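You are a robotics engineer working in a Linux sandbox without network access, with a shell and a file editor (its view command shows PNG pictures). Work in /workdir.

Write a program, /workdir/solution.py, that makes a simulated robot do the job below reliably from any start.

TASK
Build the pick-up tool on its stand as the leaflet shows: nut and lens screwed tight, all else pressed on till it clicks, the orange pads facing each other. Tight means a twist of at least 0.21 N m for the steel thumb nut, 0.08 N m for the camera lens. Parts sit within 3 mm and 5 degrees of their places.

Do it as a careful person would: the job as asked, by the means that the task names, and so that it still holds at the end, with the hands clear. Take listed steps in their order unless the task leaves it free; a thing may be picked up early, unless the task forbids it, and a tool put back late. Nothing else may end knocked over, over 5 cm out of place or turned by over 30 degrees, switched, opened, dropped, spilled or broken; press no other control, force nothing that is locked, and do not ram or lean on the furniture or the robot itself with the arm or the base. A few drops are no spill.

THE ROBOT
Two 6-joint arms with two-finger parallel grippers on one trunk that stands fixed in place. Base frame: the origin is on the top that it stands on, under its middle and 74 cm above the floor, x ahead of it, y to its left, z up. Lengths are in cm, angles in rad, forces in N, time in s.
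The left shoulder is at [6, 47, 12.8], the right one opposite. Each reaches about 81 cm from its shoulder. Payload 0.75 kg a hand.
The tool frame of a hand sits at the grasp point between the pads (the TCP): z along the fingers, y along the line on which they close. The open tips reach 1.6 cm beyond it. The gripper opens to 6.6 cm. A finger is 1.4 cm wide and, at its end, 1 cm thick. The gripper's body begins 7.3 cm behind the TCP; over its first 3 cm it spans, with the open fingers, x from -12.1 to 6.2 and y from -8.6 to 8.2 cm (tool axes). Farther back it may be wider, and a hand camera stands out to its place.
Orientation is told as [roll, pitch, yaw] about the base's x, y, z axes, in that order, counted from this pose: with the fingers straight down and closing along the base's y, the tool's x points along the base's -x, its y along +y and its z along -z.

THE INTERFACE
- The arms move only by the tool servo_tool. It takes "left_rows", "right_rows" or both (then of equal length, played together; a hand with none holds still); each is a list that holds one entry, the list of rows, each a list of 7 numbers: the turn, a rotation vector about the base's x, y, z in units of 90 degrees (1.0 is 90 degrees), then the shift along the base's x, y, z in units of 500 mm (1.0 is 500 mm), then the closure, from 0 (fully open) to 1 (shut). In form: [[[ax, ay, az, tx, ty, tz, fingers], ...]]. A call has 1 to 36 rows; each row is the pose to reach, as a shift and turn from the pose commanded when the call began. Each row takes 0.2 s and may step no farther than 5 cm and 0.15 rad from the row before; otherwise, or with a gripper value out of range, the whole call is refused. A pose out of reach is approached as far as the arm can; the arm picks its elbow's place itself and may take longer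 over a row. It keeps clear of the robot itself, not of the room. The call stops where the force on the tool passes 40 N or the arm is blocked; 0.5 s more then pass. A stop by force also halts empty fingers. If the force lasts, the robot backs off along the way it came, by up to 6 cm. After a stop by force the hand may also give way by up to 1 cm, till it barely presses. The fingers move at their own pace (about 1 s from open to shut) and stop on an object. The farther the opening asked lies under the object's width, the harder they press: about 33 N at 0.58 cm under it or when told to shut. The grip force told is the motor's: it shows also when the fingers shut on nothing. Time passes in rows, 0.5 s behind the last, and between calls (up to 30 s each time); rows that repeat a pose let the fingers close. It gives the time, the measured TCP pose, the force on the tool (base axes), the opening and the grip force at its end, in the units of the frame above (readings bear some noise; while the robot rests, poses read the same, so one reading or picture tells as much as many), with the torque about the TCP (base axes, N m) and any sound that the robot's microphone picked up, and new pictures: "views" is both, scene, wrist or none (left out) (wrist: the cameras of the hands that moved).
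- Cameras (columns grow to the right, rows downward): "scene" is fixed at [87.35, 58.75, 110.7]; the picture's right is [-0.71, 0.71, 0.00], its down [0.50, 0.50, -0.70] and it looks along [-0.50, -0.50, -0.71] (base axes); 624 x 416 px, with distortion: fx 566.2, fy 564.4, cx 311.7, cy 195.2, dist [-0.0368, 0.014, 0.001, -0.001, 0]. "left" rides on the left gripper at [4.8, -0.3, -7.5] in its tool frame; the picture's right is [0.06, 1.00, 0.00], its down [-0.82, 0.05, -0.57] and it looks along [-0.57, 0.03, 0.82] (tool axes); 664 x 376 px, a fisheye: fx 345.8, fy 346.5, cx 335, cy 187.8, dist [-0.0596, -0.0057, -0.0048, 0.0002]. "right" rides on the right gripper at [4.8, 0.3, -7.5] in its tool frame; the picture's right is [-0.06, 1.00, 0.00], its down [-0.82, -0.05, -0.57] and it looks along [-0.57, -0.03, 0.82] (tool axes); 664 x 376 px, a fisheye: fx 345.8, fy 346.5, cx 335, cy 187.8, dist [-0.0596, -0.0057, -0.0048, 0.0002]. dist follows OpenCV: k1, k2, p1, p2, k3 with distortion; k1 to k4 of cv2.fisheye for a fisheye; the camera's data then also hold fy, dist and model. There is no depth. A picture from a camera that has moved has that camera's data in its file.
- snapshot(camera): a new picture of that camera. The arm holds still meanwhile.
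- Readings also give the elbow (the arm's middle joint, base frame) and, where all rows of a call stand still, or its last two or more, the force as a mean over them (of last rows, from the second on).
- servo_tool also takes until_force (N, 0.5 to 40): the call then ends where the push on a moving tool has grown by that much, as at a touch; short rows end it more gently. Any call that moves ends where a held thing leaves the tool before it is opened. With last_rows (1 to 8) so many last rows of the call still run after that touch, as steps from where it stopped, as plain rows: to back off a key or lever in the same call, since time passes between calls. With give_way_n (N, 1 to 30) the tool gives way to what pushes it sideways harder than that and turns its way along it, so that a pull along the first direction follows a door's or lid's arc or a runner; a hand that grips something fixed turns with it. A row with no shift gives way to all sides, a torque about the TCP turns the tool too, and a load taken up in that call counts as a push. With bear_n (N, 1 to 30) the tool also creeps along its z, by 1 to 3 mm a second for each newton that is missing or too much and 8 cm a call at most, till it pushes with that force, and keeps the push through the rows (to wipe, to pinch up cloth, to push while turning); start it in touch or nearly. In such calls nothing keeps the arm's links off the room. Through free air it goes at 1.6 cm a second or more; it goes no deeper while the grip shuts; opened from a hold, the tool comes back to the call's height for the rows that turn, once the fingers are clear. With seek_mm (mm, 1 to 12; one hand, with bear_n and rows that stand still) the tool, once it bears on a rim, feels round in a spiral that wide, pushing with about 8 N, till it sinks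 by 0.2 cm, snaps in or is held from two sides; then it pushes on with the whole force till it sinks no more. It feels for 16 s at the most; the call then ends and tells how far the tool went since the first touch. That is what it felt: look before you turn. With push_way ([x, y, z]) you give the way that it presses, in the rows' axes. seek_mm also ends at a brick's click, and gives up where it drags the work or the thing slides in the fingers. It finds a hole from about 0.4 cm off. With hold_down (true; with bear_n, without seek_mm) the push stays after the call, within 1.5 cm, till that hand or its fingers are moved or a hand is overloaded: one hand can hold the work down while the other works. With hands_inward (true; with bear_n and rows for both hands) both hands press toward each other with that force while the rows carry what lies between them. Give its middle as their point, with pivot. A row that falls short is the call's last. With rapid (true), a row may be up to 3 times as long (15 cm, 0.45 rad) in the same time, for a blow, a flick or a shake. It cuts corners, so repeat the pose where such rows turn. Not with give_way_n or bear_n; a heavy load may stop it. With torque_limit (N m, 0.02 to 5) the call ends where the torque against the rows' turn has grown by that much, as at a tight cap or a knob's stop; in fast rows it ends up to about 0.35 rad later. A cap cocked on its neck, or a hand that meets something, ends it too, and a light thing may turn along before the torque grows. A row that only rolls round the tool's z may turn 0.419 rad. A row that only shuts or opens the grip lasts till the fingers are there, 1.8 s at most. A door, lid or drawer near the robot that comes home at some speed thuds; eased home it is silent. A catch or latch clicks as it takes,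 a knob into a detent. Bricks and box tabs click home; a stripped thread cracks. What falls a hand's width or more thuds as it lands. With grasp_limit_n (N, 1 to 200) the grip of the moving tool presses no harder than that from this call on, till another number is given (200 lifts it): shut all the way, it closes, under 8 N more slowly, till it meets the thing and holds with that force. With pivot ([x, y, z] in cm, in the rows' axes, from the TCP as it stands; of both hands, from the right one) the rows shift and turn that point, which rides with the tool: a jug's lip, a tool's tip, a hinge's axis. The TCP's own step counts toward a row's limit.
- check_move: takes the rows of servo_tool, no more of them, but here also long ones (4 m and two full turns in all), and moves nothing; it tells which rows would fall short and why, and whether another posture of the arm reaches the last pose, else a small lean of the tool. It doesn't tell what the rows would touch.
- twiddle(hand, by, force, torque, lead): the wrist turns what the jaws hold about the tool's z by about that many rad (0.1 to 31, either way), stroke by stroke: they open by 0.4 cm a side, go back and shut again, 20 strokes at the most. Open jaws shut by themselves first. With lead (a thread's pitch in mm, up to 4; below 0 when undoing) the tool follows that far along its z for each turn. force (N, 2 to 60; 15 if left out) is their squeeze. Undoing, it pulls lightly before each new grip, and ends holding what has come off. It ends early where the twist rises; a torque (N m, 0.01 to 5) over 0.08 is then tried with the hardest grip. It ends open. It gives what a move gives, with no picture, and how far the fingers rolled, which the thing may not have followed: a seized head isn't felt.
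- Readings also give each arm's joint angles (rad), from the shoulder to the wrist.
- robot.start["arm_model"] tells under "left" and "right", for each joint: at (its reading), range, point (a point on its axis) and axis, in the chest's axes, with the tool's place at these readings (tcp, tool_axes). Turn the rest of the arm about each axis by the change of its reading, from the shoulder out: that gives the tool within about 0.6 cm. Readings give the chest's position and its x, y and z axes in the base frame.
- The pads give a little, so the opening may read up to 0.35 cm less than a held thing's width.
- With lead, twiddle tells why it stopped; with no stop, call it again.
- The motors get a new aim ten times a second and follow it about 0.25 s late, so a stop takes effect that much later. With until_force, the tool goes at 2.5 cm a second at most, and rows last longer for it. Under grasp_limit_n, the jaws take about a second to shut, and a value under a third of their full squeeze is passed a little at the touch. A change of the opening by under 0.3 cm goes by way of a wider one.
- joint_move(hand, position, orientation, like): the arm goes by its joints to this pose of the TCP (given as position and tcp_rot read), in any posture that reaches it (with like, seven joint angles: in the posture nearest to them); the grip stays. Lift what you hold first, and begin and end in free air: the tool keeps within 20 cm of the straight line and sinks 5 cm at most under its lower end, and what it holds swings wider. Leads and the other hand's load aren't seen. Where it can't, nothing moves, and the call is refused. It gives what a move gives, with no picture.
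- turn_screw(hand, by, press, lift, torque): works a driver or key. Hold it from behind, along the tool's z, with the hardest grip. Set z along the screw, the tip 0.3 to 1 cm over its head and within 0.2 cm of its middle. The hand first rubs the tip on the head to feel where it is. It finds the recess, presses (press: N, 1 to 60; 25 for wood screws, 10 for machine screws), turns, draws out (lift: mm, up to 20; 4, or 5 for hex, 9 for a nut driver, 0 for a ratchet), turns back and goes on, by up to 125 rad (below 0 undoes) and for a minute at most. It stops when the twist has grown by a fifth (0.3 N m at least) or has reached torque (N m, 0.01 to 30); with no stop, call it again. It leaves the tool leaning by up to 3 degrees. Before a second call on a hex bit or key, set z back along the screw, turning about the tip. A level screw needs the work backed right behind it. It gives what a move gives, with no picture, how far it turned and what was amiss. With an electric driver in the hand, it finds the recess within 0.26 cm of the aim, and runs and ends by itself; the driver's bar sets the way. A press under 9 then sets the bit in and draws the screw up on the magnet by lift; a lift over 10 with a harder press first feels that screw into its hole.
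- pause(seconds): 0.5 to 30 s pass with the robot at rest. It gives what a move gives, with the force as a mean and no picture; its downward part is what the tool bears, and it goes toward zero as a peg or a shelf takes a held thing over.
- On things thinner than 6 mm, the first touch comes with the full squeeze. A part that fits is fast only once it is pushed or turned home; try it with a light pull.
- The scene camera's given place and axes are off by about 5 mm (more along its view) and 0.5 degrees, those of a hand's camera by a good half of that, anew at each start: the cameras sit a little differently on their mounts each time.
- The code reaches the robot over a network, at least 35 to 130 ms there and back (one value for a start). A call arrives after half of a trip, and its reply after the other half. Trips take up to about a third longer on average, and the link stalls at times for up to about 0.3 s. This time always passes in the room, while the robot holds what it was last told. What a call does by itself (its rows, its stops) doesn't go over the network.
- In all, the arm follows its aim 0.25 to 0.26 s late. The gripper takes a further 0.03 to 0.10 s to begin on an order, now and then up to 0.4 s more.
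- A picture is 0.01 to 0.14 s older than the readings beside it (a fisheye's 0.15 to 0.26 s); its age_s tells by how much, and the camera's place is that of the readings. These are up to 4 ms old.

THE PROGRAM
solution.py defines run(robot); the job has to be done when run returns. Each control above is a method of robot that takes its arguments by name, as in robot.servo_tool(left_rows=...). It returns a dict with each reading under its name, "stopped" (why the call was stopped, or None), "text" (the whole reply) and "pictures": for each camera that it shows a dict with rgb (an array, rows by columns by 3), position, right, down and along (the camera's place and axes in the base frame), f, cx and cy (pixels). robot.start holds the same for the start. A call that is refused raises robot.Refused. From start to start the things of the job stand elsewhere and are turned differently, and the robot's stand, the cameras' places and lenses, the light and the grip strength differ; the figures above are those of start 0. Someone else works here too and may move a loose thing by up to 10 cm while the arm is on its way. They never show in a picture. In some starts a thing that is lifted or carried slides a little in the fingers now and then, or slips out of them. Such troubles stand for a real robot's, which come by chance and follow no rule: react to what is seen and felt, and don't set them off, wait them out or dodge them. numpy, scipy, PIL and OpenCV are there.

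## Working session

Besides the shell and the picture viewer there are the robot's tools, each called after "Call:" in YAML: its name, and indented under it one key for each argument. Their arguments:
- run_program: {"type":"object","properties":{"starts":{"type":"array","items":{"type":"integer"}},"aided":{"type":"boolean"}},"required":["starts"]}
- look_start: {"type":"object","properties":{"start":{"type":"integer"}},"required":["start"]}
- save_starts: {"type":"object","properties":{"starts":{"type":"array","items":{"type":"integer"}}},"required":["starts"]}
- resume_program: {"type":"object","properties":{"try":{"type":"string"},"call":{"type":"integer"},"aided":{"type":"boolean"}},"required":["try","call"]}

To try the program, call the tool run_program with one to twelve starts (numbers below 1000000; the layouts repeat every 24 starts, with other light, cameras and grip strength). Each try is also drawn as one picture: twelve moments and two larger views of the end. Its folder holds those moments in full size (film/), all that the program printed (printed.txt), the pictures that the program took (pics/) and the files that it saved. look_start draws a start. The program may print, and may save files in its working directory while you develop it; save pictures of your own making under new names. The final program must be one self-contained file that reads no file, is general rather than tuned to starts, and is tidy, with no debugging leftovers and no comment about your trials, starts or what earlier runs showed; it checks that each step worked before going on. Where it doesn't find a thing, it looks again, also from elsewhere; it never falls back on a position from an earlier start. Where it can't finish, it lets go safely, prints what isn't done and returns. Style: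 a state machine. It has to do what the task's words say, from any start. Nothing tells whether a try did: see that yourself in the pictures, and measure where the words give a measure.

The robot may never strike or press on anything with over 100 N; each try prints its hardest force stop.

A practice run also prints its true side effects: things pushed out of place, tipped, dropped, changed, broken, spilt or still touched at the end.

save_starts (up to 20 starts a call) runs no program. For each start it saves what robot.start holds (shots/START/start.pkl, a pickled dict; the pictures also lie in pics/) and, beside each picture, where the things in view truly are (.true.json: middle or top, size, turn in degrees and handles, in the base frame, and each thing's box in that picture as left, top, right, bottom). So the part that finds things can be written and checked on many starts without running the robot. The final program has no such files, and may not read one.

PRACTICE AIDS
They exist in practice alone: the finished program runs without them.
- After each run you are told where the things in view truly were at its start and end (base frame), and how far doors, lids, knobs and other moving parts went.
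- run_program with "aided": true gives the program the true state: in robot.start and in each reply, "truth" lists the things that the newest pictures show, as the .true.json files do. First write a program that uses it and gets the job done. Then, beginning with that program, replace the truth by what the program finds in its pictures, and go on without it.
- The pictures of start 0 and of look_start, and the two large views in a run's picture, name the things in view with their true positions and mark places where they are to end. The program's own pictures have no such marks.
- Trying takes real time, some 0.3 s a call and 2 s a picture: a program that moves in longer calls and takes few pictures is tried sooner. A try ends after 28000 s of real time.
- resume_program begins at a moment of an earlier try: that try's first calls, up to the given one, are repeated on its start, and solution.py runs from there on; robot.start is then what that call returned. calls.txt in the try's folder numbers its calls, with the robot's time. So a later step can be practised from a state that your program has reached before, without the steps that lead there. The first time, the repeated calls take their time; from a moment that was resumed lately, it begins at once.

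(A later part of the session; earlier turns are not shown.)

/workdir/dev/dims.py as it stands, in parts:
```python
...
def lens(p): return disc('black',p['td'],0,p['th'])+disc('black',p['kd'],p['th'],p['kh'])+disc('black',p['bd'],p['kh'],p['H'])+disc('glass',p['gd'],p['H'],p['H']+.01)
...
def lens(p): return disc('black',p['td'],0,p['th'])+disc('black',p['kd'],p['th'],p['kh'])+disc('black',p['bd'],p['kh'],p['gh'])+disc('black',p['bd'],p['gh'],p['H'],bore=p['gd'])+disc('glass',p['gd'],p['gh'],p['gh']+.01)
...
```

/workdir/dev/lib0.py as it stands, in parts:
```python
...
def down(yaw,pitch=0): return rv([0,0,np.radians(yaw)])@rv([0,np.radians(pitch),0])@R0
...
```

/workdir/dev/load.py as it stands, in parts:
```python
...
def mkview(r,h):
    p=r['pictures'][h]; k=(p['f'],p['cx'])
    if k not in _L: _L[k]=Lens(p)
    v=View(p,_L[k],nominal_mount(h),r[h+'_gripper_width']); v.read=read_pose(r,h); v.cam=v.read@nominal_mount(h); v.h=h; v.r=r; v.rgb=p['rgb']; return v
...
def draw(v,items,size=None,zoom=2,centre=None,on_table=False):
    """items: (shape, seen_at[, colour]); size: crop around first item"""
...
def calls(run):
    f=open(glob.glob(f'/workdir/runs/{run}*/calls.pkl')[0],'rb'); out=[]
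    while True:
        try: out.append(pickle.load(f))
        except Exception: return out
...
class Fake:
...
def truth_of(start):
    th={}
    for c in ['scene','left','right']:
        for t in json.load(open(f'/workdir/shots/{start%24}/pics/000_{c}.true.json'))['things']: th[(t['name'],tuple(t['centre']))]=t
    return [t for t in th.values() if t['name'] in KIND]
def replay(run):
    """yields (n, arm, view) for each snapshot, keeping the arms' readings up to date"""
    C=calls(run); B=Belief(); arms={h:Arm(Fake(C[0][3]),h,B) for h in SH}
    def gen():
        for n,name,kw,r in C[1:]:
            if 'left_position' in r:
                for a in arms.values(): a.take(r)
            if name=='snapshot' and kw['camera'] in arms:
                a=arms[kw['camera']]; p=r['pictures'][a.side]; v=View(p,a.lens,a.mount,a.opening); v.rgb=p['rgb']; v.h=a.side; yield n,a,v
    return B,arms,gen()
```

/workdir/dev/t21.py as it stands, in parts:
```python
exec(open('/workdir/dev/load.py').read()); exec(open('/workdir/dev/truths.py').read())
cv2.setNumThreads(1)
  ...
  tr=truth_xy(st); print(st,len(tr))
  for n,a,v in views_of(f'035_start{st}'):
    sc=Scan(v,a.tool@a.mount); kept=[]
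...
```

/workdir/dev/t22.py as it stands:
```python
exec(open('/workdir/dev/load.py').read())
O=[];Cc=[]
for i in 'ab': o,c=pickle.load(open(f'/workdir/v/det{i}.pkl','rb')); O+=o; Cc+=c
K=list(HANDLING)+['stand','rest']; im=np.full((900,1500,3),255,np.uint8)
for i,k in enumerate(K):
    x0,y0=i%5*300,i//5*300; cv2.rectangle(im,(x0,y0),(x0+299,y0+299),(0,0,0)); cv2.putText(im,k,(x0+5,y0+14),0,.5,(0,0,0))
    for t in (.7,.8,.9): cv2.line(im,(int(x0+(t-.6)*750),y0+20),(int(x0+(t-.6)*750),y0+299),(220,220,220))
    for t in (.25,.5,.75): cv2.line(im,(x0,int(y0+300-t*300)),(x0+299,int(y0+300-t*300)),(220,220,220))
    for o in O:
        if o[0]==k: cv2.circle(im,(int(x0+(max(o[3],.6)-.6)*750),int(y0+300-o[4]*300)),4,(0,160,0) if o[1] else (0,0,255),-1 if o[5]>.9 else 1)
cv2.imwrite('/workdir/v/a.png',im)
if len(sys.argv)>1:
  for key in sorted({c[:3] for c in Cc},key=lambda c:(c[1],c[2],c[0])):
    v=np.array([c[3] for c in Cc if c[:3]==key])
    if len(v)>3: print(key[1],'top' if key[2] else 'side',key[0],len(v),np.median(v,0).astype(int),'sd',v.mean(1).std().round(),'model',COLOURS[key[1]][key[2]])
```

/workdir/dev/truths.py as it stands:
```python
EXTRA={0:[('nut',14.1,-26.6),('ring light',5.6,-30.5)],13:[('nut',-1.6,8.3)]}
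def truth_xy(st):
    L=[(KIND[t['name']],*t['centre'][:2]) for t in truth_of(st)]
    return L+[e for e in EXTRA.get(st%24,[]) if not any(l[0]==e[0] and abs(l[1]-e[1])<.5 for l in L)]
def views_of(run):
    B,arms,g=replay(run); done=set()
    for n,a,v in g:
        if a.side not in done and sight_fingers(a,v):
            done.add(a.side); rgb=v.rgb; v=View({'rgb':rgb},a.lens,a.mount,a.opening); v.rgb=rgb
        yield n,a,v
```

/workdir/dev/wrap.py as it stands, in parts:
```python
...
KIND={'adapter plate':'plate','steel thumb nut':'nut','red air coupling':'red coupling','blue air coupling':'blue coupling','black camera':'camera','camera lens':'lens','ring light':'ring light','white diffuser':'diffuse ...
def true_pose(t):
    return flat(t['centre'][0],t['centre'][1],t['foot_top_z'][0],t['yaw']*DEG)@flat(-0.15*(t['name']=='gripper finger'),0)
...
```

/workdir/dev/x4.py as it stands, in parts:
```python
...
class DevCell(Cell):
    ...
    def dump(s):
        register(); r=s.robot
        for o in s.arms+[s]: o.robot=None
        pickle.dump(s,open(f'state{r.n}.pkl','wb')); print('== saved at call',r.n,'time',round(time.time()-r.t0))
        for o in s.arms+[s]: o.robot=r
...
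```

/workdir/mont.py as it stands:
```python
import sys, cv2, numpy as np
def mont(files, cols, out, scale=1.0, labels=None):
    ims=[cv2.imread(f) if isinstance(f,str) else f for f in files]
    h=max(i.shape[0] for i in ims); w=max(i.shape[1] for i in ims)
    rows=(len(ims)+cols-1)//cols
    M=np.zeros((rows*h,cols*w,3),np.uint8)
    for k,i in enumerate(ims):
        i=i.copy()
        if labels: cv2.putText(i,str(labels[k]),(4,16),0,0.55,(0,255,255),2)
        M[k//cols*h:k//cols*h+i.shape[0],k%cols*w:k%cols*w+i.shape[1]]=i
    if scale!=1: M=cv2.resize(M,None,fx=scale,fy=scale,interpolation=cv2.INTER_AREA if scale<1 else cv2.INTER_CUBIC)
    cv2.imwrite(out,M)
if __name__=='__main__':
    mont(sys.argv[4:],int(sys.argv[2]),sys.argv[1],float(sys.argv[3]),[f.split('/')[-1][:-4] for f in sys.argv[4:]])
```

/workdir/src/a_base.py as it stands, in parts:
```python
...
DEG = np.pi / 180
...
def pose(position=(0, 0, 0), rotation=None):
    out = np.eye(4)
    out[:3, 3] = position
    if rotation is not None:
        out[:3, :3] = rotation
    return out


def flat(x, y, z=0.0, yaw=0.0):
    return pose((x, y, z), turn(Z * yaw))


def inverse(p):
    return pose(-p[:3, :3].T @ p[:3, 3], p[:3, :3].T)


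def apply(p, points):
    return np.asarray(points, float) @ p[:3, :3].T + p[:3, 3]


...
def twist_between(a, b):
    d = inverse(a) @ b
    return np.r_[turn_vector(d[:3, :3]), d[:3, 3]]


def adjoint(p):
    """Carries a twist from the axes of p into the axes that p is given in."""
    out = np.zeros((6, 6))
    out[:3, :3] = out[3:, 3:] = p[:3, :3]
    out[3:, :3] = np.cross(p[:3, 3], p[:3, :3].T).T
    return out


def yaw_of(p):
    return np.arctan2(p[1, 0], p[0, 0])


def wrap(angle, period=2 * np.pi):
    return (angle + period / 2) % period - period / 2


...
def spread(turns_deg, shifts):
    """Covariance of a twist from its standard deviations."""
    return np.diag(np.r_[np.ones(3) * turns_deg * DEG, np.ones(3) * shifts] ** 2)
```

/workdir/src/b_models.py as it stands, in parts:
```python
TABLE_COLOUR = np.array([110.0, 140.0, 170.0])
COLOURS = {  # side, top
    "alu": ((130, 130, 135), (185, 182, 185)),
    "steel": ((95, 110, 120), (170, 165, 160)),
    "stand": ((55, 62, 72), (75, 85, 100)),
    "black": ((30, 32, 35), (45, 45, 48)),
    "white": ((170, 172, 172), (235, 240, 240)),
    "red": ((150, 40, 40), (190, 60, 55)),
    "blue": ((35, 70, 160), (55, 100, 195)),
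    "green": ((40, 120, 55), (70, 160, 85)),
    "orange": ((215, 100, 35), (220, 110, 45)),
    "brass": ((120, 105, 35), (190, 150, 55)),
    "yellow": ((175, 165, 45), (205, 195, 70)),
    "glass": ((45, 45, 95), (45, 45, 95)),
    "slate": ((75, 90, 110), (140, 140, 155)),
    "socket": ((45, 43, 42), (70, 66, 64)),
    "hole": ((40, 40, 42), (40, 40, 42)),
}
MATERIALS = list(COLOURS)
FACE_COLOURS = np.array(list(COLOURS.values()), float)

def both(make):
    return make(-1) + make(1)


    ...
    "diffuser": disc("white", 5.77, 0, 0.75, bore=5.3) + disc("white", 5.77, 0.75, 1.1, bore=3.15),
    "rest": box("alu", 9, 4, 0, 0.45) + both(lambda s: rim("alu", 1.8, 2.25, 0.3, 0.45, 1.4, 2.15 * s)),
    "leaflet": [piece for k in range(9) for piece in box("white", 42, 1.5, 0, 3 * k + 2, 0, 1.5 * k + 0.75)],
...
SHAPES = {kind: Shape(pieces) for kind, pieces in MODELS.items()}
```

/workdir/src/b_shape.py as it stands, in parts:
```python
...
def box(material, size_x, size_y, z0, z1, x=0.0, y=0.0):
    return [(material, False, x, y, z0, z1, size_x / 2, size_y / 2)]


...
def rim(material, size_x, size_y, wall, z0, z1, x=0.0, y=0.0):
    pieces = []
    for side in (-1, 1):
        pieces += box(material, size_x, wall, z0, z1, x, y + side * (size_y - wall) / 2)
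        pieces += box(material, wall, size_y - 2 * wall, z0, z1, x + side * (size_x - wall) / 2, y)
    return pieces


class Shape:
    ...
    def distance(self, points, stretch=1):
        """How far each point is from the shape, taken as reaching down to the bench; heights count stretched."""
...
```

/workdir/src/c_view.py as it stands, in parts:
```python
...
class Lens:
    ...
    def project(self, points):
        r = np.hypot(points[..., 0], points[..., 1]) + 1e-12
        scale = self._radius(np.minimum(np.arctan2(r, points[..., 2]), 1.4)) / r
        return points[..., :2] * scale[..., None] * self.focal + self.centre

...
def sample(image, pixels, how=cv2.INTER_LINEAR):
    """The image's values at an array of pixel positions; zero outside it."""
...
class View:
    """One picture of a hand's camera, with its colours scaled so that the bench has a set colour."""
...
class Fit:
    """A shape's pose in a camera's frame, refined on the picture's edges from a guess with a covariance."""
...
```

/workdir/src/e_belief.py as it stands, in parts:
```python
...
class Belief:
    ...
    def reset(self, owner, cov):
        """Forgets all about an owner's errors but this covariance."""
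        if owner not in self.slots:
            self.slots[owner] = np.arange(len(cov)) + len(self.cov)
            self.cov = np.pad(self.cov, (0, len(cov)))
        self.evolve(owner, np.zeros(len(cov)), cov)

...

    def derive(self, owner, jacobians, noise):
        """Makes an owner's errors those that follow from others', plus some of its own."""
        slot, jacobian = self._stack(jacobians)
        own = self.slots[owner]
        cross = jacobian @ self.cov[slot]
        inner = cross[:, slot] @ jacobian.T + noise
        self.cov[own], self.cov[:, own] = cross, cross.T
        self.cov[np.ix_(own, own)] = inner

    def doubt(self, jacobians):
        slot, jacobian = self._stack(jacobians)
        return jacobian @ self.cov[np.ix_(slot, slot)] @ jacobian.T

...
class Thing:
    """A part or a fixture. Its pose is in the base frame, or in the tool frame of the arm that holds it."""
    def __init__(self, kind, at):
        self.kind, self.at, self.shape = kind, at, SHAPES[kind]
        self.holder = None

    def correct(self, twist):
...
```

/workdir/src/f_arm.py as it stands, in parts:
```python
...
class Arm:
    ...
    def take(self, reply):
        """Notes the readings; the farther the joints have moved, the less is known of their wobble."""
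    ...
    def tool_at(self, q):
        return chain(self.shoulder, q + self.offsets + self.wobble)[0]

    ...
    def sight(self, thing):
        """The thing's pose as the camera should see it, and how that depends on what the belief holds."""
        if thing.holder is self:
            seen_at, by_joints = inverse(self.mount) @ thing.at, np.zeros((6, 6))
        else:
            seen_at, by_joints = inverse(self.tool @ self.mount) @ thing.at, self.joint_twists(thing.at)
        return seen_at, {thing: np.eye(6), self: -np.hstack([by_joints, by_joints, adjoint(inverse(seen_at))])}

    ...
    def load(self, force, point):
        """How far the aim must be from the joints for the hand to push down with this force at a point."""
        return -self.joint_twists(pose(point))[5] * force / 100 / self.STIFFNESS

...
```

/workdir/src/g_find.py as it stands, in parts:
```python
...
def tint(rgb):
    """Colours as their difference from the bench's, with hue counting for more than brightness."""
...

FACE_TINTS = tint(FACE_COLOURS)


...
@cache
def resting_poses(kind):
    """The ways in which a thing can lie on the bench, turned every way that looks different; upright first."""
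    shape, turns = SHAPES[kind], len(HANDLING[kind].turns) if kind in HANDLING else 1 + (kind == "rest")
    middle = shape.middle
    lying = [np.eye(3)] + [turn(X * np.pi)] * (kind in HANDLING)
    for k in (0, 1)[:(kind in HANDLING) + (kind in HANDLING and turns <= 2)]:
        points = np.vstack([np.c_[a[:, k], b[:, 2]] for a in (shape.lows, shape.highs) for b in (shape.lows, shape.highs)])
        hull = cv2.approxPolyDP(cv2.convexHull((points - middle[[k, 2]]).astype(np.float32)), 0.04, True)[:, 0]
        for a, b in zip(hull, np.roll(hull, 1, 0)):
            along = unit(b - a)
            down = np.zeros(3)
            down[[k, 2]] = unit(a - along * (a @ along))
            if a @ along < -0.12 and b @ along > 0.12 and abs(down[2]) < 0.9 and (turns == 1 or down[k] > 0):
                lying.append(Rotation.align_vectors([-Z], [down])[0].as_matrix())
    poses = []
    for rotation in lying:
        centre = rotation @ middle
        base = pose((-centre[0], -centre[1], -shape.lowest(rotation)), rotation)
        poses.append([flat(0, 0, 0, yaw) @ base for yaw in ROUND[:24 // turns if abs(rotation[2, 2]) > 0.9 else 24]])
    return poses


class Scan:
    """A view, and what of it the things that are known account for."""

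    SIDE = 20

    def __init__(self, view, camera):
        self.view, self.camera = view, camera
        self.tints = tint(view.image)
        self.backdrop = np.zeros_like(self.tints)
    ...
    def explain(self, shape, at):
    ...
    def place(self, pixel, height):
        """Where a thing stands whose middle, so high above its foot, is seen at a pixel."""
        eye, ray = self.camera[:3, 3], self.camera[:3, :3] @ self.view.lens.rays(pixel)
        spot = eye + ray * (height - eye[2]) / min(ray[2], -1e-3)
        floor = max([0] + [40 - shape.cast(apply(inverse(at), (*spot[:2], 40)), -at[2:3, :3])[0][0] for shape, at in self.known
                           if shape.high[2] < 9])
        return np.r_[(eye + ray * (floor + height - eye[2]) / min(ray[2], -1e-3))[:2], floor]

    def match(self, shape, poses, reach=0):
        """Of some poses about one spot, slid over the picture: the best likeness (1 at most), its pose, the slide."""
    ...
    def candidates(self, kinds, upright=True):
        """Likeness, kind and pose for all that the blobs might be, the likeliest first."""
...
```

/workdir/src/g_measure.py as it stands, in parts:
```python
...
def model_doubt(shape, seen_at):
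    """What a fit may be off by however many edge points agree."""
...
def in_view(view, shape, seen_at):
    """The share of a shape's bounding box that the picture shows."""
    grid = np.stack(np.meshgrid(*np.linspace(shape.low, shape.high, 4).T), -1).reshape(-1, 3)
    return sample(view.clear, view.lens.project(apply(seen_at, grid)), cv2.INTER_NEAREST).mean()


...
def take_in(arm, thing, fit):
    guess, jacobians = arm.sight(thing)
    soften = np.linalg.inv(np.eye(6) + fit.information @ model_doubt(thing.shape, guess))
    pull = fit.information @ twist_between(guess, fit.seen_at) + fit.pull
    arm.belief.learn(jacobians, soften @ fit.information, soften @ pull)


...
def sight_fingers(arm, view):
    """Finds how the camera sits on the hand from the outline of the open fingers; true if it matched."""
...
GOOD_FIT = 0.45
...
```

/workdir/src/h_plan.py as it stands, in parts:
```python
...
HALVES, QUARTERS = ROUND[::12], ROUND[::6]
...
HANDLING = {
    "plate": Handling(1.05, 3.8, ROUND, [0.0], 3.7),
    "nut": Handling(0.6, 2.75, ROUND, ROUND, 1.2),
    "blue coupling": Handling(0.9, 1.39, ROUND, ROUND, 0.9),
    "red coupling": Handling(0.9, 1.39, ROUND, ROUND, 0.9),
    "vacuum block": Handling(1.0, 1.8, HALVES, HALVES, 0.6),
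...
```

```bash
cd /workdir; cp -r src /tmp/src_ctx4; python3 - <<'E'
import re
s=open('src/b_models.py').read()
a=s.index('COLOURS = {'); b=s.index('MATERIALS =')
s=s[:a]+'''COLOURS = {  # side, top
    "alu": ((90, 91, 92), (172, 173, 176)),
    "grey": ((70, 72, 75), (119, 122, 123)),
    "steel": ((70, 84, 98), (178, 180, 180)),
    "stand": ((45, 53, 63), (75, 85, 100)),
    "black": ((28, 33, 38), (52, 55, 57)),
    "white": ((140, 148, 153), (215, 223, 234)),
    "red": ((115, 38, 41), (175, 68, 66)),
    "blue": ((33, 65, 135), (66, 108, 192)),
    "green": ((35, 90, 52), (70, 153, 92)),
    "orange": ((165, 85, 40), (190, 118, 66)),
    "brass": ((80, 78, 45), (168, 142, 68)),
    "yellow": ((138, 133, 36), (175, 170, 75)),
    "glass": ((62, 67, 110), (62, 67, 110)),
    "slate": ((58, 73, 93), (128, 136, 148)),
    "socket": ((33, 34, 35), (68, 70, 71)),
    "hole": ((50, 50, 53), (50, 50, 53)),
}
'''+s[b:]
s=s.replace('"rest": box("alu", 9, 4, 0, 0.45) + both(lambda s: rim("alu"','"rest": box("grey", 9, 4, 0, 0.45) + both(lambda s: rim("grey"')
s=re.sub(r'    "leaflet".*\n','',s)
open('src/b_models.py','w').write(s)
s=open('src/g_find.py').read()
s=s.replace('''            if a @ along < -0.12 and b @ along > 0.12 and abs(down[2]) < 0.9 and (turns == 1 or down[k] > 0):''','''            steady = min(-a @ along, b @ along) > 0.08 * (a @ down[[k, 2]])
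            if steady and abs(down[2]) < 0.9 and (turns == 1 or down[k] > 0):''')
open('src/g_find.py','w').write(s)
E
cat > dev/t23.py <<'E'
exec(open('/workdir/dev/load.py').read())
for k in list(HANDLING)+['stand','rest']: print(k,[(round(np.degrees(np.arccos(p[0][2,2]))),len(p)) for p in resting_poses(k)],end='; ')
E
python3 dev/t23.py; export OMP_NUM_THREADS=1; (python3 dev/t21.py a 0 3 4 & python3 dev/t21.py b 8 9 13; wait); python3 dev/t22.py
```

```text
plate [(0, 24), (180, 24)]; nut [(0, 1), (180, 1), (90, 24), (51, 24)]; blue coupling [(0, 1), (180, 1), (90, 24)]; red coupling [(0, 1), (180, 1), (90, 24)]; vacuum block [(0, 12), (180, 12), (90, 24), (90, 24)]; gripper body [(0, 12), (180, 12), (90, 24), (90, 24)]; camera [(0, 6), (180, 6), (90, 24)]; lens [(0, 1), (180, 1), (50, 24), (90, 24)]; cup [(0, 1), (180, 1), (83, 24)]; finger [(0, 24), (180, 24), (90, 24), (84, 24), (90, 24), (90, 24)]; ring light [(0, 1), (180, 1)]; diffuser [(0, 1), (180, 1), (90, 24)]; stand [(0, 24)]; rest [(0, 12)]; 0 15
3 15
4 15
8 15
9 15
13 15
```

View /workdir/v/a.png

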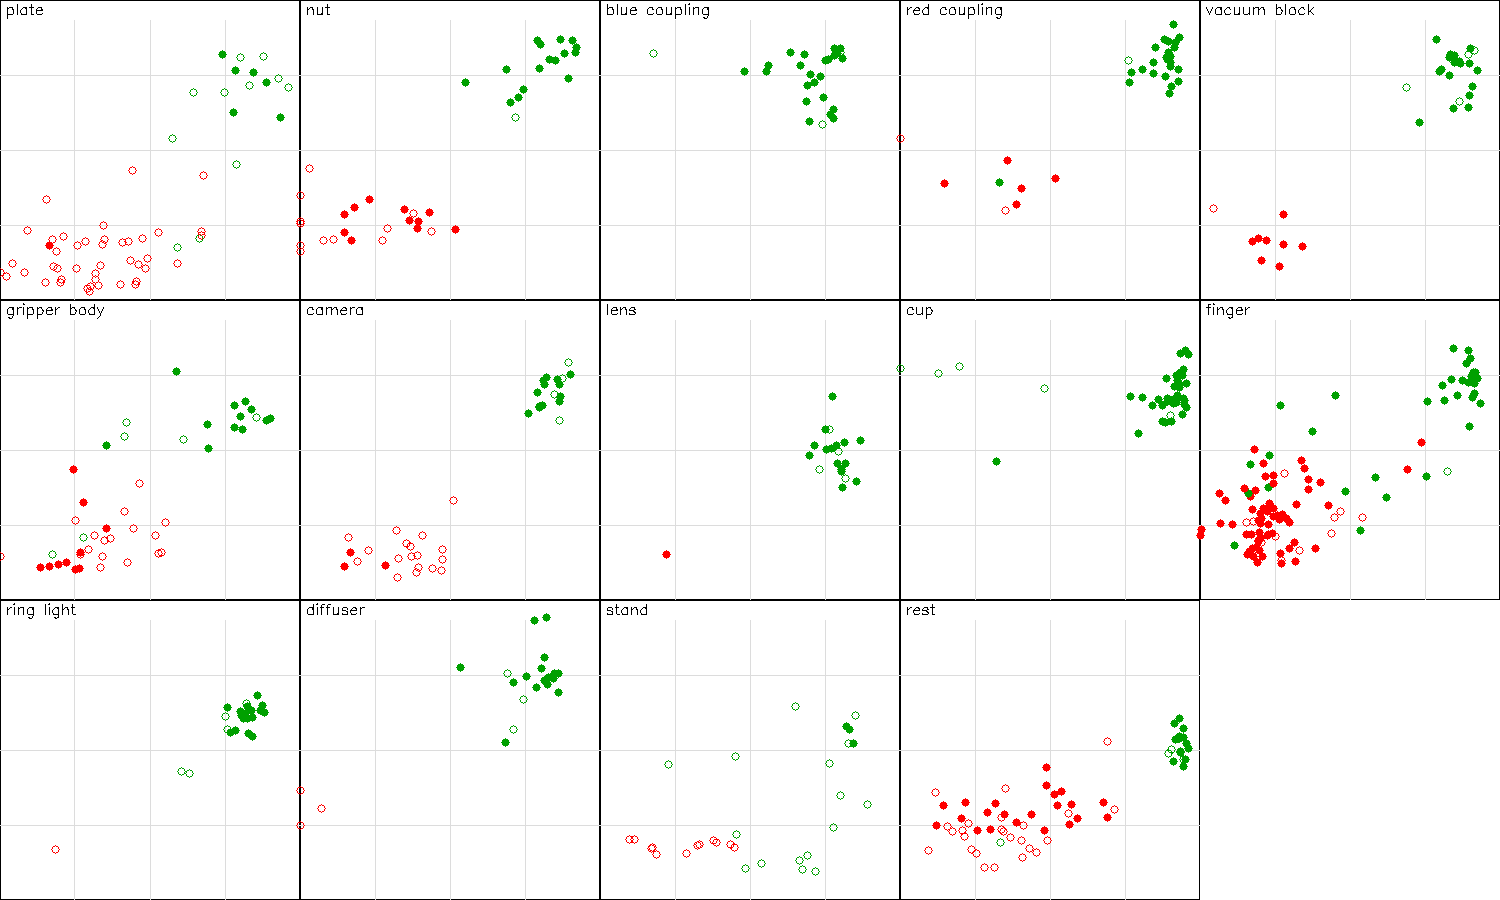

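```bash
cd /workdir; python3 - <<'E'
s=open('src/e_belief.py').read()
a=s.index('    def derive('); b=s.index('    def doubt(')
s=s[:a]+'''    def forget(self, owner):
        gone = self.slots.pop(owner)
        self.cov = np.delete(np.delete(self.cov, gone, 0), gone, 1)
        self.slots = {other: slot - len(gone) * (slot[0] > gone[0]) for other, slot in self.slots.items()}

'''+s[b:]
s=s.replace("        self.holder = None\n","        self.holder, self.evidence = None, 0.0\n")
open('src/e_belief.py','w').write(s)
s=open('src/g_find.py').read()
s+='''

    def weigh(self, shape, at, doubt):
        """How well a thing near this pose accounts for the picture's colours and edges, and its refined pose."""
        hiders = [(other, inverse(self.camera) @ there) for other, there in self.known
                  if np.linalg.norm((there - at)[:2, 3]) < other.radius + shape.radius + 6]
        fit = Fit(self.view, shape, inverse(self.camera) @ at, doubt, hiders=hiders, on_table=at[2, 3] < 2.5)
        at = self.camera @ fit.seen_at
        return self.match(shape, [at])[0] + 0.5 * fit.support, at

    def sightings(self, kinds, upright=True):
        """Merit, kind and pose of the things that the picture shows, the clearest first."""
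        weighed = []
        for likeness, kind, at in self.candidates(kinds, upright):
            shape = SHAPES[kind]
            if likeness > 0.72 and not any(merit > likeness + 0.35 and overlap(shape, at, SHAPES[other], there)
                                           for merit, other, there in weighed):
                middle = pose(apply(at, shape.middle))
                for angle in {"finger": QUARTERS, "plate": HALVES, "stand": HALVES}.get(kind, [0]):
                    turned = middle @ flat(0, 0, 0, angle) @ inverse(middle) @ at
                    merit, refined = self.weigh(shape, turned, resting_doubt(turned, 1.5, 8, 0.5, 0.6))
                    weighed.append((merit, kind, refined))
        kept = []
        for merit, kind, at in sorted(weighed, key=lambda entry: -entry[0]):
            if merit > SURE and not any(overlap(SHAPES[kind], at, SHAPES[other], there) for _, other, there in kept):
                kept.append((merit, kind, at))
        return kept
'''
s=s.replace('''class Scan:''','''def resting_doubt(at, tilt, yaw, shift, height):
    """The covariance of a thing's pose from its standard deviations about and along the base's axes."""
    carry = adjoint(pose((0, 0, 0), at[:3, :3].T))
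    return carry @ spread([tilt, tilt, yaw], [shift, shift, height]) @ carry.T


def overlap(shape, at, other, there):
    """Whether two things would stand in each other's place."""
    return any(a.distance(apply(inverse(p) @ q, [b.middle]))[0] < 0.3 * b.girth
               for a, p, b, q in ((shape, at, other, there), (other, there, shape, at)))


class Scan:''').replace("FACE_TINTS = tint(FACE_COLOURS)","FACE_TINTS = tint(FACE_COLOURS)\nSURE = 1.1")
open('src/g_find.py','w').write(s.replace('\n\n\n    def weigh','\n\n    def weigh'))
E
cat > src/i_world.py <<'E'
# ----------------------------------------------------------------------------------------
# What stands where
# ----------------------------------------------------------------------------------------

STOCK = {kind: 1 for kind in [*HANDLING, "stand", "rest"]} | {"cup": 2, "finger": 2}
Shot = namedtuple("Shot", "arm q view")


class Surroundings:
    """Where the bench should show and does not, something is taken to rise from it like a leaning board."""

    CELLS = np.dstack(np.meshgrid(np.arange(-40.0, 90), np.arange(-80.0, 80), 0.0))
    SLOPE, TOP = 1.8, 28.0

    def __init__(self, shots):
        seen, bench = np.zeros((2, *self.CELLS.shape[:2]), bool)
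        for arm, q, view in shots:
            pixels = arm.lens.project(apply(inverse(arm.tool_at(q) @ arm.mount), self.CELLS))
            plain = np.linalg.norm(tint(cv2.GaussianBlur(view.image, (0, 0), 1.5)) * (0.35, 1, 1), axis=2) < 0.13
            plain = sample(plain * view.clear, pixels, cv2.INTER_NEAREST)
            bench |= cv2.morphologyEx(plain, cv2.MORPH_OPEN, np.ones((3, 3))) > 0
            seen |= sample(view.clear, pixels, cv2.INTER_NEAREST) > 0
        self.bench = bench
        risen = cv2.morphologyEx((seen & ~bench).astype(np.uint8), cv2.MORPH_OPEN, np.ones((13, 13)))
        self.inland = cv2.distanceTransform(1 - risen, cv2.DIST_L2, 5) - cv2.distanceTransform(risen, cv2.DIST_L2, 5)
        self.seen = seen

    def room(self, points):
        inland = sample(self.inland, points[:, :2] - self.CELLS[0, 0, :2])
        return np.maximum(inland + points[:, 2] / self.SLOPE, points[:, 2] - self.TOP).min()


class World:
    def __init__(self, robot):
        self.robot, self.belief = robot, Belief()
        self.arms = [Arm(robot, side, self.belief) for side in ("left", "right")]
        self.fixtures = [Thing("pole", flat(0, 0))] + [Thing("arm base", flat(*arm.shoulder[:2])) for arm in self.arms]
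        self.things = []

    def all_of(self, kind):
        return [thing for thing in self.things if thing.kind == kind]

    def missing(self):
        return [kind for kind, count in STOCK.items() if len(self.all_of(kind)) < count]

    def add(self, kind, at, doubt):
        thing = Thing(kind, at)
        self.things.append(thing)
        self.belief.reset(thing, doubt)
        return thing

    def drop(self, thing):
        self.things.remove(thing)
        self.belief.forget(thing)

    def discover(self, arm, view):
        """Notes each upright thing that a view shows, as one seen before or as a new one."""
        scan = Scan(view, arm.tool @ arm.mount)
        sightings = scan.sightings(STOCK)
        for merit, kind, at in sorted(sightings, key=lambda s: (not self.all_of(s[1]), STOCK[s[1]], -s[0])):
            seen_at = inverse(scan.camera) @ at
            fits = [(*self.compare(arm, thing, seen_at), thing) for thing in self.all_of(kind)]
            surprise, start, thing = min(fits, key=lambda entry: entry[0], default=(np.inf, seen_at, None))
            if surprise > 20:
                at, start = arm.tool @ arm.mount @ seen_at, seen_at
                eye = (arm.tool @ arm.mount)[:3, 3]
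                foot = eye + (at[:3, 3] - eye) * eye[2] / (eye[2] - at[2, 3])
                thing = self.add(kind, flat(*foot[:2], 0, yaw_of(at)), spread([0.1, 0.1, 20], [4, 4, 0.02 + 0.4 * (kind == "finger")]))
            guess, jacobians = arm.sight(thing)
            fit = Fit(view, thing.shape, guess, self.belief.doubt(jacobians) + model_doubt(thing.shape, guess), on_table=True, start=start)
            thing.evidence += merit - 1.05
            if fit.support > GOOD_FIT - 0.1:
                take_in(arm, thing, fit)

    def compare(self, arm, thing, seen_at):
        """How surprising it would be that a sighting is of this thing, and the sighting turned as the thing is."""
        guess, jacobians = arm.sight(thing)
        angle = yaw_of(inverse(seen_at) @ guess)
        seen_at = seen_at @ flat(0, 0, 0, angle - wrap(angle, 2 * np.pi / symmetry(thing.kind)))
        miss = twist_between(guess, seen_at)
        ray = inverse(guess)[:3, 3]
        doubt = self.belief.doubt(jacobians) + spread(12, 0.15) + block_diag(np.zeros((3, 3)), np.outer(ray, ray) * 0.03 ** 2)
        return miss @ np.linalg.solve(doubt, miss), seen_at

    def prune(self):
        """Keeps as many things of each kind as there are, those with the most evidence."""
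        kept = []
        for thing in sorted(self.things, key=lambda thing: -thing.evidence):
            if (sum(other.kind == thing.kind for other in kept) >= STOCK[thing.kind]
                    or any(overlap(thing.shape, thing.at, other.shape, other.at) for other in kept + self.fixtures)):
                self.drop(thing)
            else:
                kept.append(thing)

    def scan(self, shot, but=None):
        """A scan of a picture in which the known things are accounted for."""
        arm, q, view = shot
        scan = Scan(view, arm.tool_at(q) @ arm.mount)
        for thing in self.things:
            if thing is not but and thing.holder in (None, arm):
                scan.explain(thing.shape, arm.tool_at(q) @ thing.at if thing.holder else thing.at)
        return scan

    def look_for(self, kinds, shots):
        """Adds those of the missing things of these kinds that the pictures show, however they lie."""
        found = [sighting for shot in shots for sighting in self.scan(shot).sightings(kinds, upright=False)]
        for merit, kind, at in sorted(found, key=lambda entry: -entry[0]):
            if kind in self.missing() and not any(overlap(SHAPES[kind], at, t.shape, t.at) for t in self.things + self.fixtures
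                                                  if t.holder is None):
                self.add(kind, at, resting_doubt(at, 2, 8, 0.4, 0.2)).evidence = merit - 1.05
E
python3 - <<'E'
s=open('/workdir/src/g_find.py').read()
s=s.replace('''@cache
def resting_poses''','''def symmetry(kind):
    """In how many turns about its axis a thing looks the same."""
    return len(HANDLING[kind].turns) if kind in HANDLING else 1 + (kind == "rest")


@cache
def resting_poses''').replace('SHAPES[kind], len(HANDLING[kind].turns) if kind in HANDLING else 1 + (kind == "rest")','SHAPES[kind], symmetry(kind)')
open('/workdir/src/g_find.py','w').write(s)
E
sed -i 's/^i_cell.py/i_world.py\ni_cell.py/' src/ORDER
cat > dev/t24.py <<'E'
exec(open('/workdir/dev/load.py').read()); exec(open('/workdir/dev/truths.py').read())
cv2.setNumThreads(1)
def survey(run):
    C=calls(run); W=World(Fake(C[0][3])); shots=[]; done=set()
    for n,name,kw,r in C[1:]:
        if 'left_position' in r:
            for a in W.arms: a.take(r)
        if name=='snapshot':
            a=W.arms[kw['camera']=='right']; p=r['pictures'][a.side]; v=View(p,a.lens,a.mount,a.opening)
            if a not in done and sight_fingers(a,v): done.add(a); v=View(p,a.lens,a.mount,a.opening)
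            v.rgb=p['rgb']; W.discover(a,v); shots.append(Shot(a,a.q,v))
            if len(shots)==8: break
    return W,shots
def report(W,st):
    tr={}
    for t in truth_of(st): tr.setdefault(KIND[t['name']],[]).append(t)
    out=[]
    for t in W.things:
        c=apply(t.at,(t.shape.low+t.shape.high)/2); m=min(tr.get(t.kind,[None]),key=lambda u:0 if u is None else np.hypot(*(c[:2]-u['centre'][:2])))
        out.append(f"{t.kind[:4]} e{t.evidence:.1f} "+(f"{np.hypot(*(c[:2]-m['centre'][:2])):.1f}"+(f"/{np.degrees(wrap(yaw_of(t.at)-m['yaw']*DEG,2*np.pi/symmetry(t.kind))):.0f}" if symmetry(t.kind)<9 else '') if m else f"({c[0]:.0f},{c[1]:.0f},{yaw_of(t.at)/DEG:.0f})")+(f" tilt{np.degrees(np.arccos(t.at[2,2])):.0f}" if t.at[2,2]<.99 else '')+(f" z{t.at[2,3]:.2f}" if abs(t.at[2,3])>.15 else ''))
    print('  ',', '.join(out))
if __name__=='__main__':
  for st in map(int,sys.argv[1:]):
    t0=time.time(); W,shots=survey(f'035_start{st}'); all_=list(W.things); W.prune(); t1=time.time()
    miss=W.missing()
    if miss: W.look_for(miss,shots)
    print(st,'time',round(t1-t0),round(time.time()-t1),'pruned',[(t.kind,round(t.evidence,2),t.at[:2,3].round()) for t in all_ if t not in W.things],'missing',miss,W.missing()); report(W,st)
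    S=Surroundings(shots); im=np.dstack([S.bench*200,(S.inland<0)*255,S.seen*120]).astype(np.uint8)
    for t in W.things: cv2.circle(im,tuple(int(x) for x in t.at[:2,3]+(40,80)),1,(255,255,255),-1)
    cv2.imwrite(f'/workdir/v/s{st}.png',cv2.resize(im[::-1],None,fx=3,fy=3,interpolation=0))
E
export OMP_NUM_THREADS=1; (python3 dev/t24.py 0 3 4 >v/a.txt 2>&1 & python3 dev/t24.py 8 9 13 >v/b.txt 2>&1; wait); cat v/a.txt v/b.txt; python3 mont.py v/a.png 3 1 v/s{0,3,4,8,9,13}.png
```

```text
0 time 45 0 pruned [('rest', np.float64(0.09), array([ 31., -20.]))] missing [] []
   vacu e0.9 0.6/-0, red  e0.9 0.6, stan e0.3 (23,1,90), grip e0.3 0.5/0, diff e0.6 0.6, cup e1.4 0.6, cup e0.5 0.6, blue e1.1 0.7, rest e0.5 0.6/-0, came e0.7 0.5/0, fing e0.5 0.5/-2, nut e1.0 0.6, lens e0.3 0.5, fing e0.1 0.6/-5, plat e0.7 0.6/-0, ring e0.3 0.5
3 time 37 0 pruned [('finger', np.float64(0.19), array([34.,  6.]))] missing [] []
   blue e0.6 0.4, vacu e0.8 0.4/0, nut e0.5 0.3, came e0.5 0.2/-0, ring e0.7 0.4, lens e0.3 0.4, fing e1.2 0.4/-0, red  e1.6 0.3, plat e0.5 0.4/0, diff e0.6 0.3, rest e0.5 0.4/0, stan e0.2 (13,-6,-90), cup e0.9 0.3, cup e0.8 0.4, grip e0.3 0.4/-0, fing e0.1 9.8/19
4 time 37 10 pruned [('finger', np.float64(0.1), array([34.,  7.])), ('finger', np.float64(0.08), array([33.,  5.]))] missing ['plate'] []
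   red  e2.0 0.3, nut e0.8 0.3, vacu e0.9 0.3/0, blue e0.9 0.2, diff e1.1 0.3, grip e0.6 0.3/-1, ring e0.7 0.3, lens e0.5 0.3, came e0.7 0.4/-0, rest e0.6 0.3/-0, stan e0.2 (13,-6,-90), cup e0.9 0.2, cup e0.9 0.3, fing e0.6 0.4/1 z-0.22, fing e0.7 0.2/-2, plat e0.2 1.2/180 tilt178 z1.62
8 time 47 8 pruned [('red coupling', np.float64(0.05), array([ 30., -24.])), ('finger', np.float64(0.11), array([ 36., -20.]))] missing ['gripper body'] ['gripper body']
   nut e1.2 0.4, red  e0.9 0.5, diff e0.7 0.4, came e0.8 0.4/-0, ring e0.5 0.4, plat e0.6 0.3/-0, lens e0.5 0.4, cup e1.5 0.5, fing e0.1 2.0/14, cup e1.0 0.4, vacu e1.5 0.5/-0, rest e0.5 0.4/-1, blue e0.6 0.4, stan e0.1 (13,-6,-90), fing e0.9 0.5/1
9 time 36 0 pruned [] missing [] []
   diff e0.8 0.4, nut e0.9 0.5, blue e1.3 0.5, plat e0.6 0.4/-0, ring e0.9 0.4, grip e0.8 0.6/0, came e0.8 0.3/-0, lens e0.3 0.3, stan e0.2 (12,-6,-90), red  e0.8 0.6, rest e0.6 0.5/-0, fing e0.6 0.6/0, fing e1.2 0.5/0, vacu e1.0 0.6/-0, cup e0.1 0.6, cup e0.6 0.5
13 time 38 17 pruned [] missing ['finger'] ['finger']
   vacu e1.1 0.2/0, red  e1.3 0.2, blue e1.2 0.2, stan e0.2 (17,6,90), cup e0.8 0.2, cup e0.7 0.3, rest e0.5 0.3/0, fing e0.5 0.3/1 z-0.16, ring e0.6 0.1, nut e0.1 0.1, plat e1.0 0.1/-0, came e0.4 0.1/1, grip e0.2 0.3/-1, diff e0.7 0.1, lens e0.1 0.0
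```

View /workdir/v/a.png

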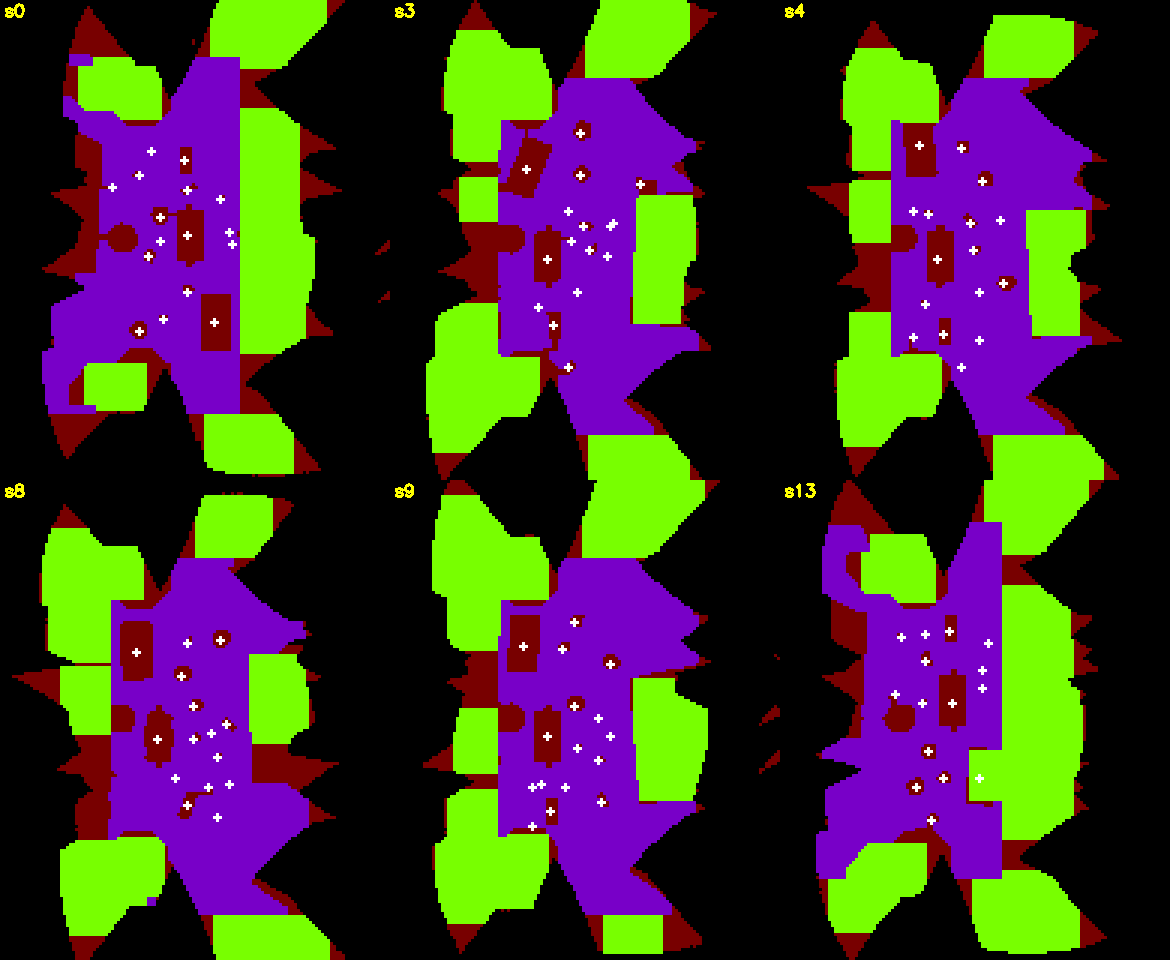

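```bash
cd /workdir; cat > dev/t25.py <<'E'
exec(open('/workdir/dev/t24.py').read().split("if __name__")[0])
import cProfile,pstats
for st in map(int,sys.argv[1:]):
    if st==4:
        pr=cProfile.Profile(); pr.enable()
    W,shots=survey(f'035_start{st}'); W.prune()
    if st==4:
        pr.disable(); pstats.Stats(pr).sort_stats('tottime').print_stats(8)
    pickle.dump((W,shots),open(f'/workdir/v/w{st}.pkl','wb'))
E
export OMP_NUM_THREADS=1; (python3 dev/t25.py 4 0 3 >v/a.txt 2>&1 & python3 dev/t25.py 8 13 9 >v/b.txt 2>&1; wait); cut -c1-150 v/a.txt v/b.txt | grep -v '^$'
cat > dev/t26.py <<'E'
exec(open('/workdir/dev/load.py').read())
ims=[]
for st,kind in eval(sys.argv[1]):
    W,shots=pickle.load(open(f'/workdir/v/w{st}.pkl','rb')); sh=SHAPES[kind]
    at=W.all_of(kind)[0].at if kind=='stand' else [true_pose(t) for t in truth_of(st) if KIND[t['name']]==kind][0]
    for i,s in enumerate(shots):
        sc=Scan(s.view,s.arm.tool_at(s.q)@s.arm.mount); iv=in_view(s.view,sh,inverse(sc.camera)@at)
        if iv>.4:
            m,a2=sc.weigh(sh,at,resting_doubt(at,1.5,8,.5,.6)); C=[round(float(c[0]),2) for c in sc.candidates([kind]) if np.linalg.norm((c[2]-at)[:2,3])<4]
            print(st,kind,i,'inview',round(iv,2),'merit',round(m,2),'like',round(float(sc.match(sh,[a2])[0]),2),'cands',C)
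            ims.append(draw(s.view,[(sh,inverse(sc.camera)@a2)],size=240))
while len(ims)%6: ims.append(ims[0]*0)
cv2.imwrite('/workdir/v/a.png',np.vstack([np.hstack(ims[i:i+6]) for i in range(0,len(ims),6)]))
E
python3 dev/t26.py "[(4,'plate'),(8,'gripper body'),(8,'stand'),(13,'stand'),(13,'lens'),(13,'nut')]"
```

```text
         3327623 function calls (3326377 primitive calls) in 43.441 seconds
   Ordered by: internal time
   List reduced from 421 to 8 due to restriction <8>
   ncalls  tottime  percall  cumtime  percall filename:lineno(function)
   139189    7.658    0.000    7.658    0.000 {method 'reduce' of 'numpy.ufunc' objects}
    10795    5.608    0.001   13.271    0.001 /workdir/src/b_shape.py:79(cast)
     3517    4.949    0.001   31.258    0.009 /workdir/src/g_find.py:124(match)
    10565    4.914    0.000    4.914    0.000 {method 'copy' of 'numpy.ndarray' objects}
   117689    1.467    0.000    1.467    0.000 {method 'reshape' of 'numpy.ndarray' objects}
    17055    1.240    0.000    1.240    0.000 {GaussianBlur}
    34426    1.031    0.000    1.031    0.000 {method 'astype' of 'numpy.ndarray' objects}
      786    0.807    0.001    5.302    0.007 /workdir/src/c_view.py:165(_refine)
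4 plate 0 inview 0.83 merit 1.1 like 0.83 cands [0.82, 0.81]
4 plate 1 inview 0.81 merit 1.18 like 0.83 cands []
4 plate 2 inview 0.58 merit 1.34 like 0.94 cands [0.87, 0.87]
4 plate 3 inview 0.75 merit 0.81 like 0.5 cands [0.58, 0.57]
8 gripper body 4 inview 0.98 merit 1.01 like 0.74 cands []
8 gripper body 5 inview 1.0 merit 1.01 like 0.72 cands [0.75]
8 gripper body 7 inview 0.47 merit 1.15 like 0.86 cands []
8 stand 3 inview 0.62 merit 1.0 like 0.7 cands [0.83]
8 stand 4 inview 0.94 merit 1.2 like 0.94 cands [0.93]
8 stand 7 inview 0.44 merit 1.14 like 0.9 cands [0.68]
13 stand 0 inview 0.78 merit 1.2 like 0.93 cands [0.93, 0.92, 0.91]
13 stand 1 inview 0.44 merit 0.93 like 0.68 cands [0.8]
13 stand 3 inview 0.72 merit 1.15 like 0.91 cands [0.93]
13 stand 7 inview 0.45 merit 1.18 like 0.91 cands [0.88, 0.88]
13 lens 4 inview 1.0 merit 1.12 like 0.88 cands []
13 lens 5 inview 1.0 merit 1.17 like 0.93 cands [0.92]
13 lens 6 inview 0.8 merit 1.13 like 0.93 cands [0.93]
13 nut 2 inview 1.0 merit 1.03 like 0.77 cands [0.75]
13 nut 3 inview 1.0 merit 1.2 like 0.84 cands [0.82]
13 nut 4 inview 0.44 merit 0.29 like 0.17 cands []
13 nut 5 inview 1.0 merit 0.42 like 0.29 cands []
```

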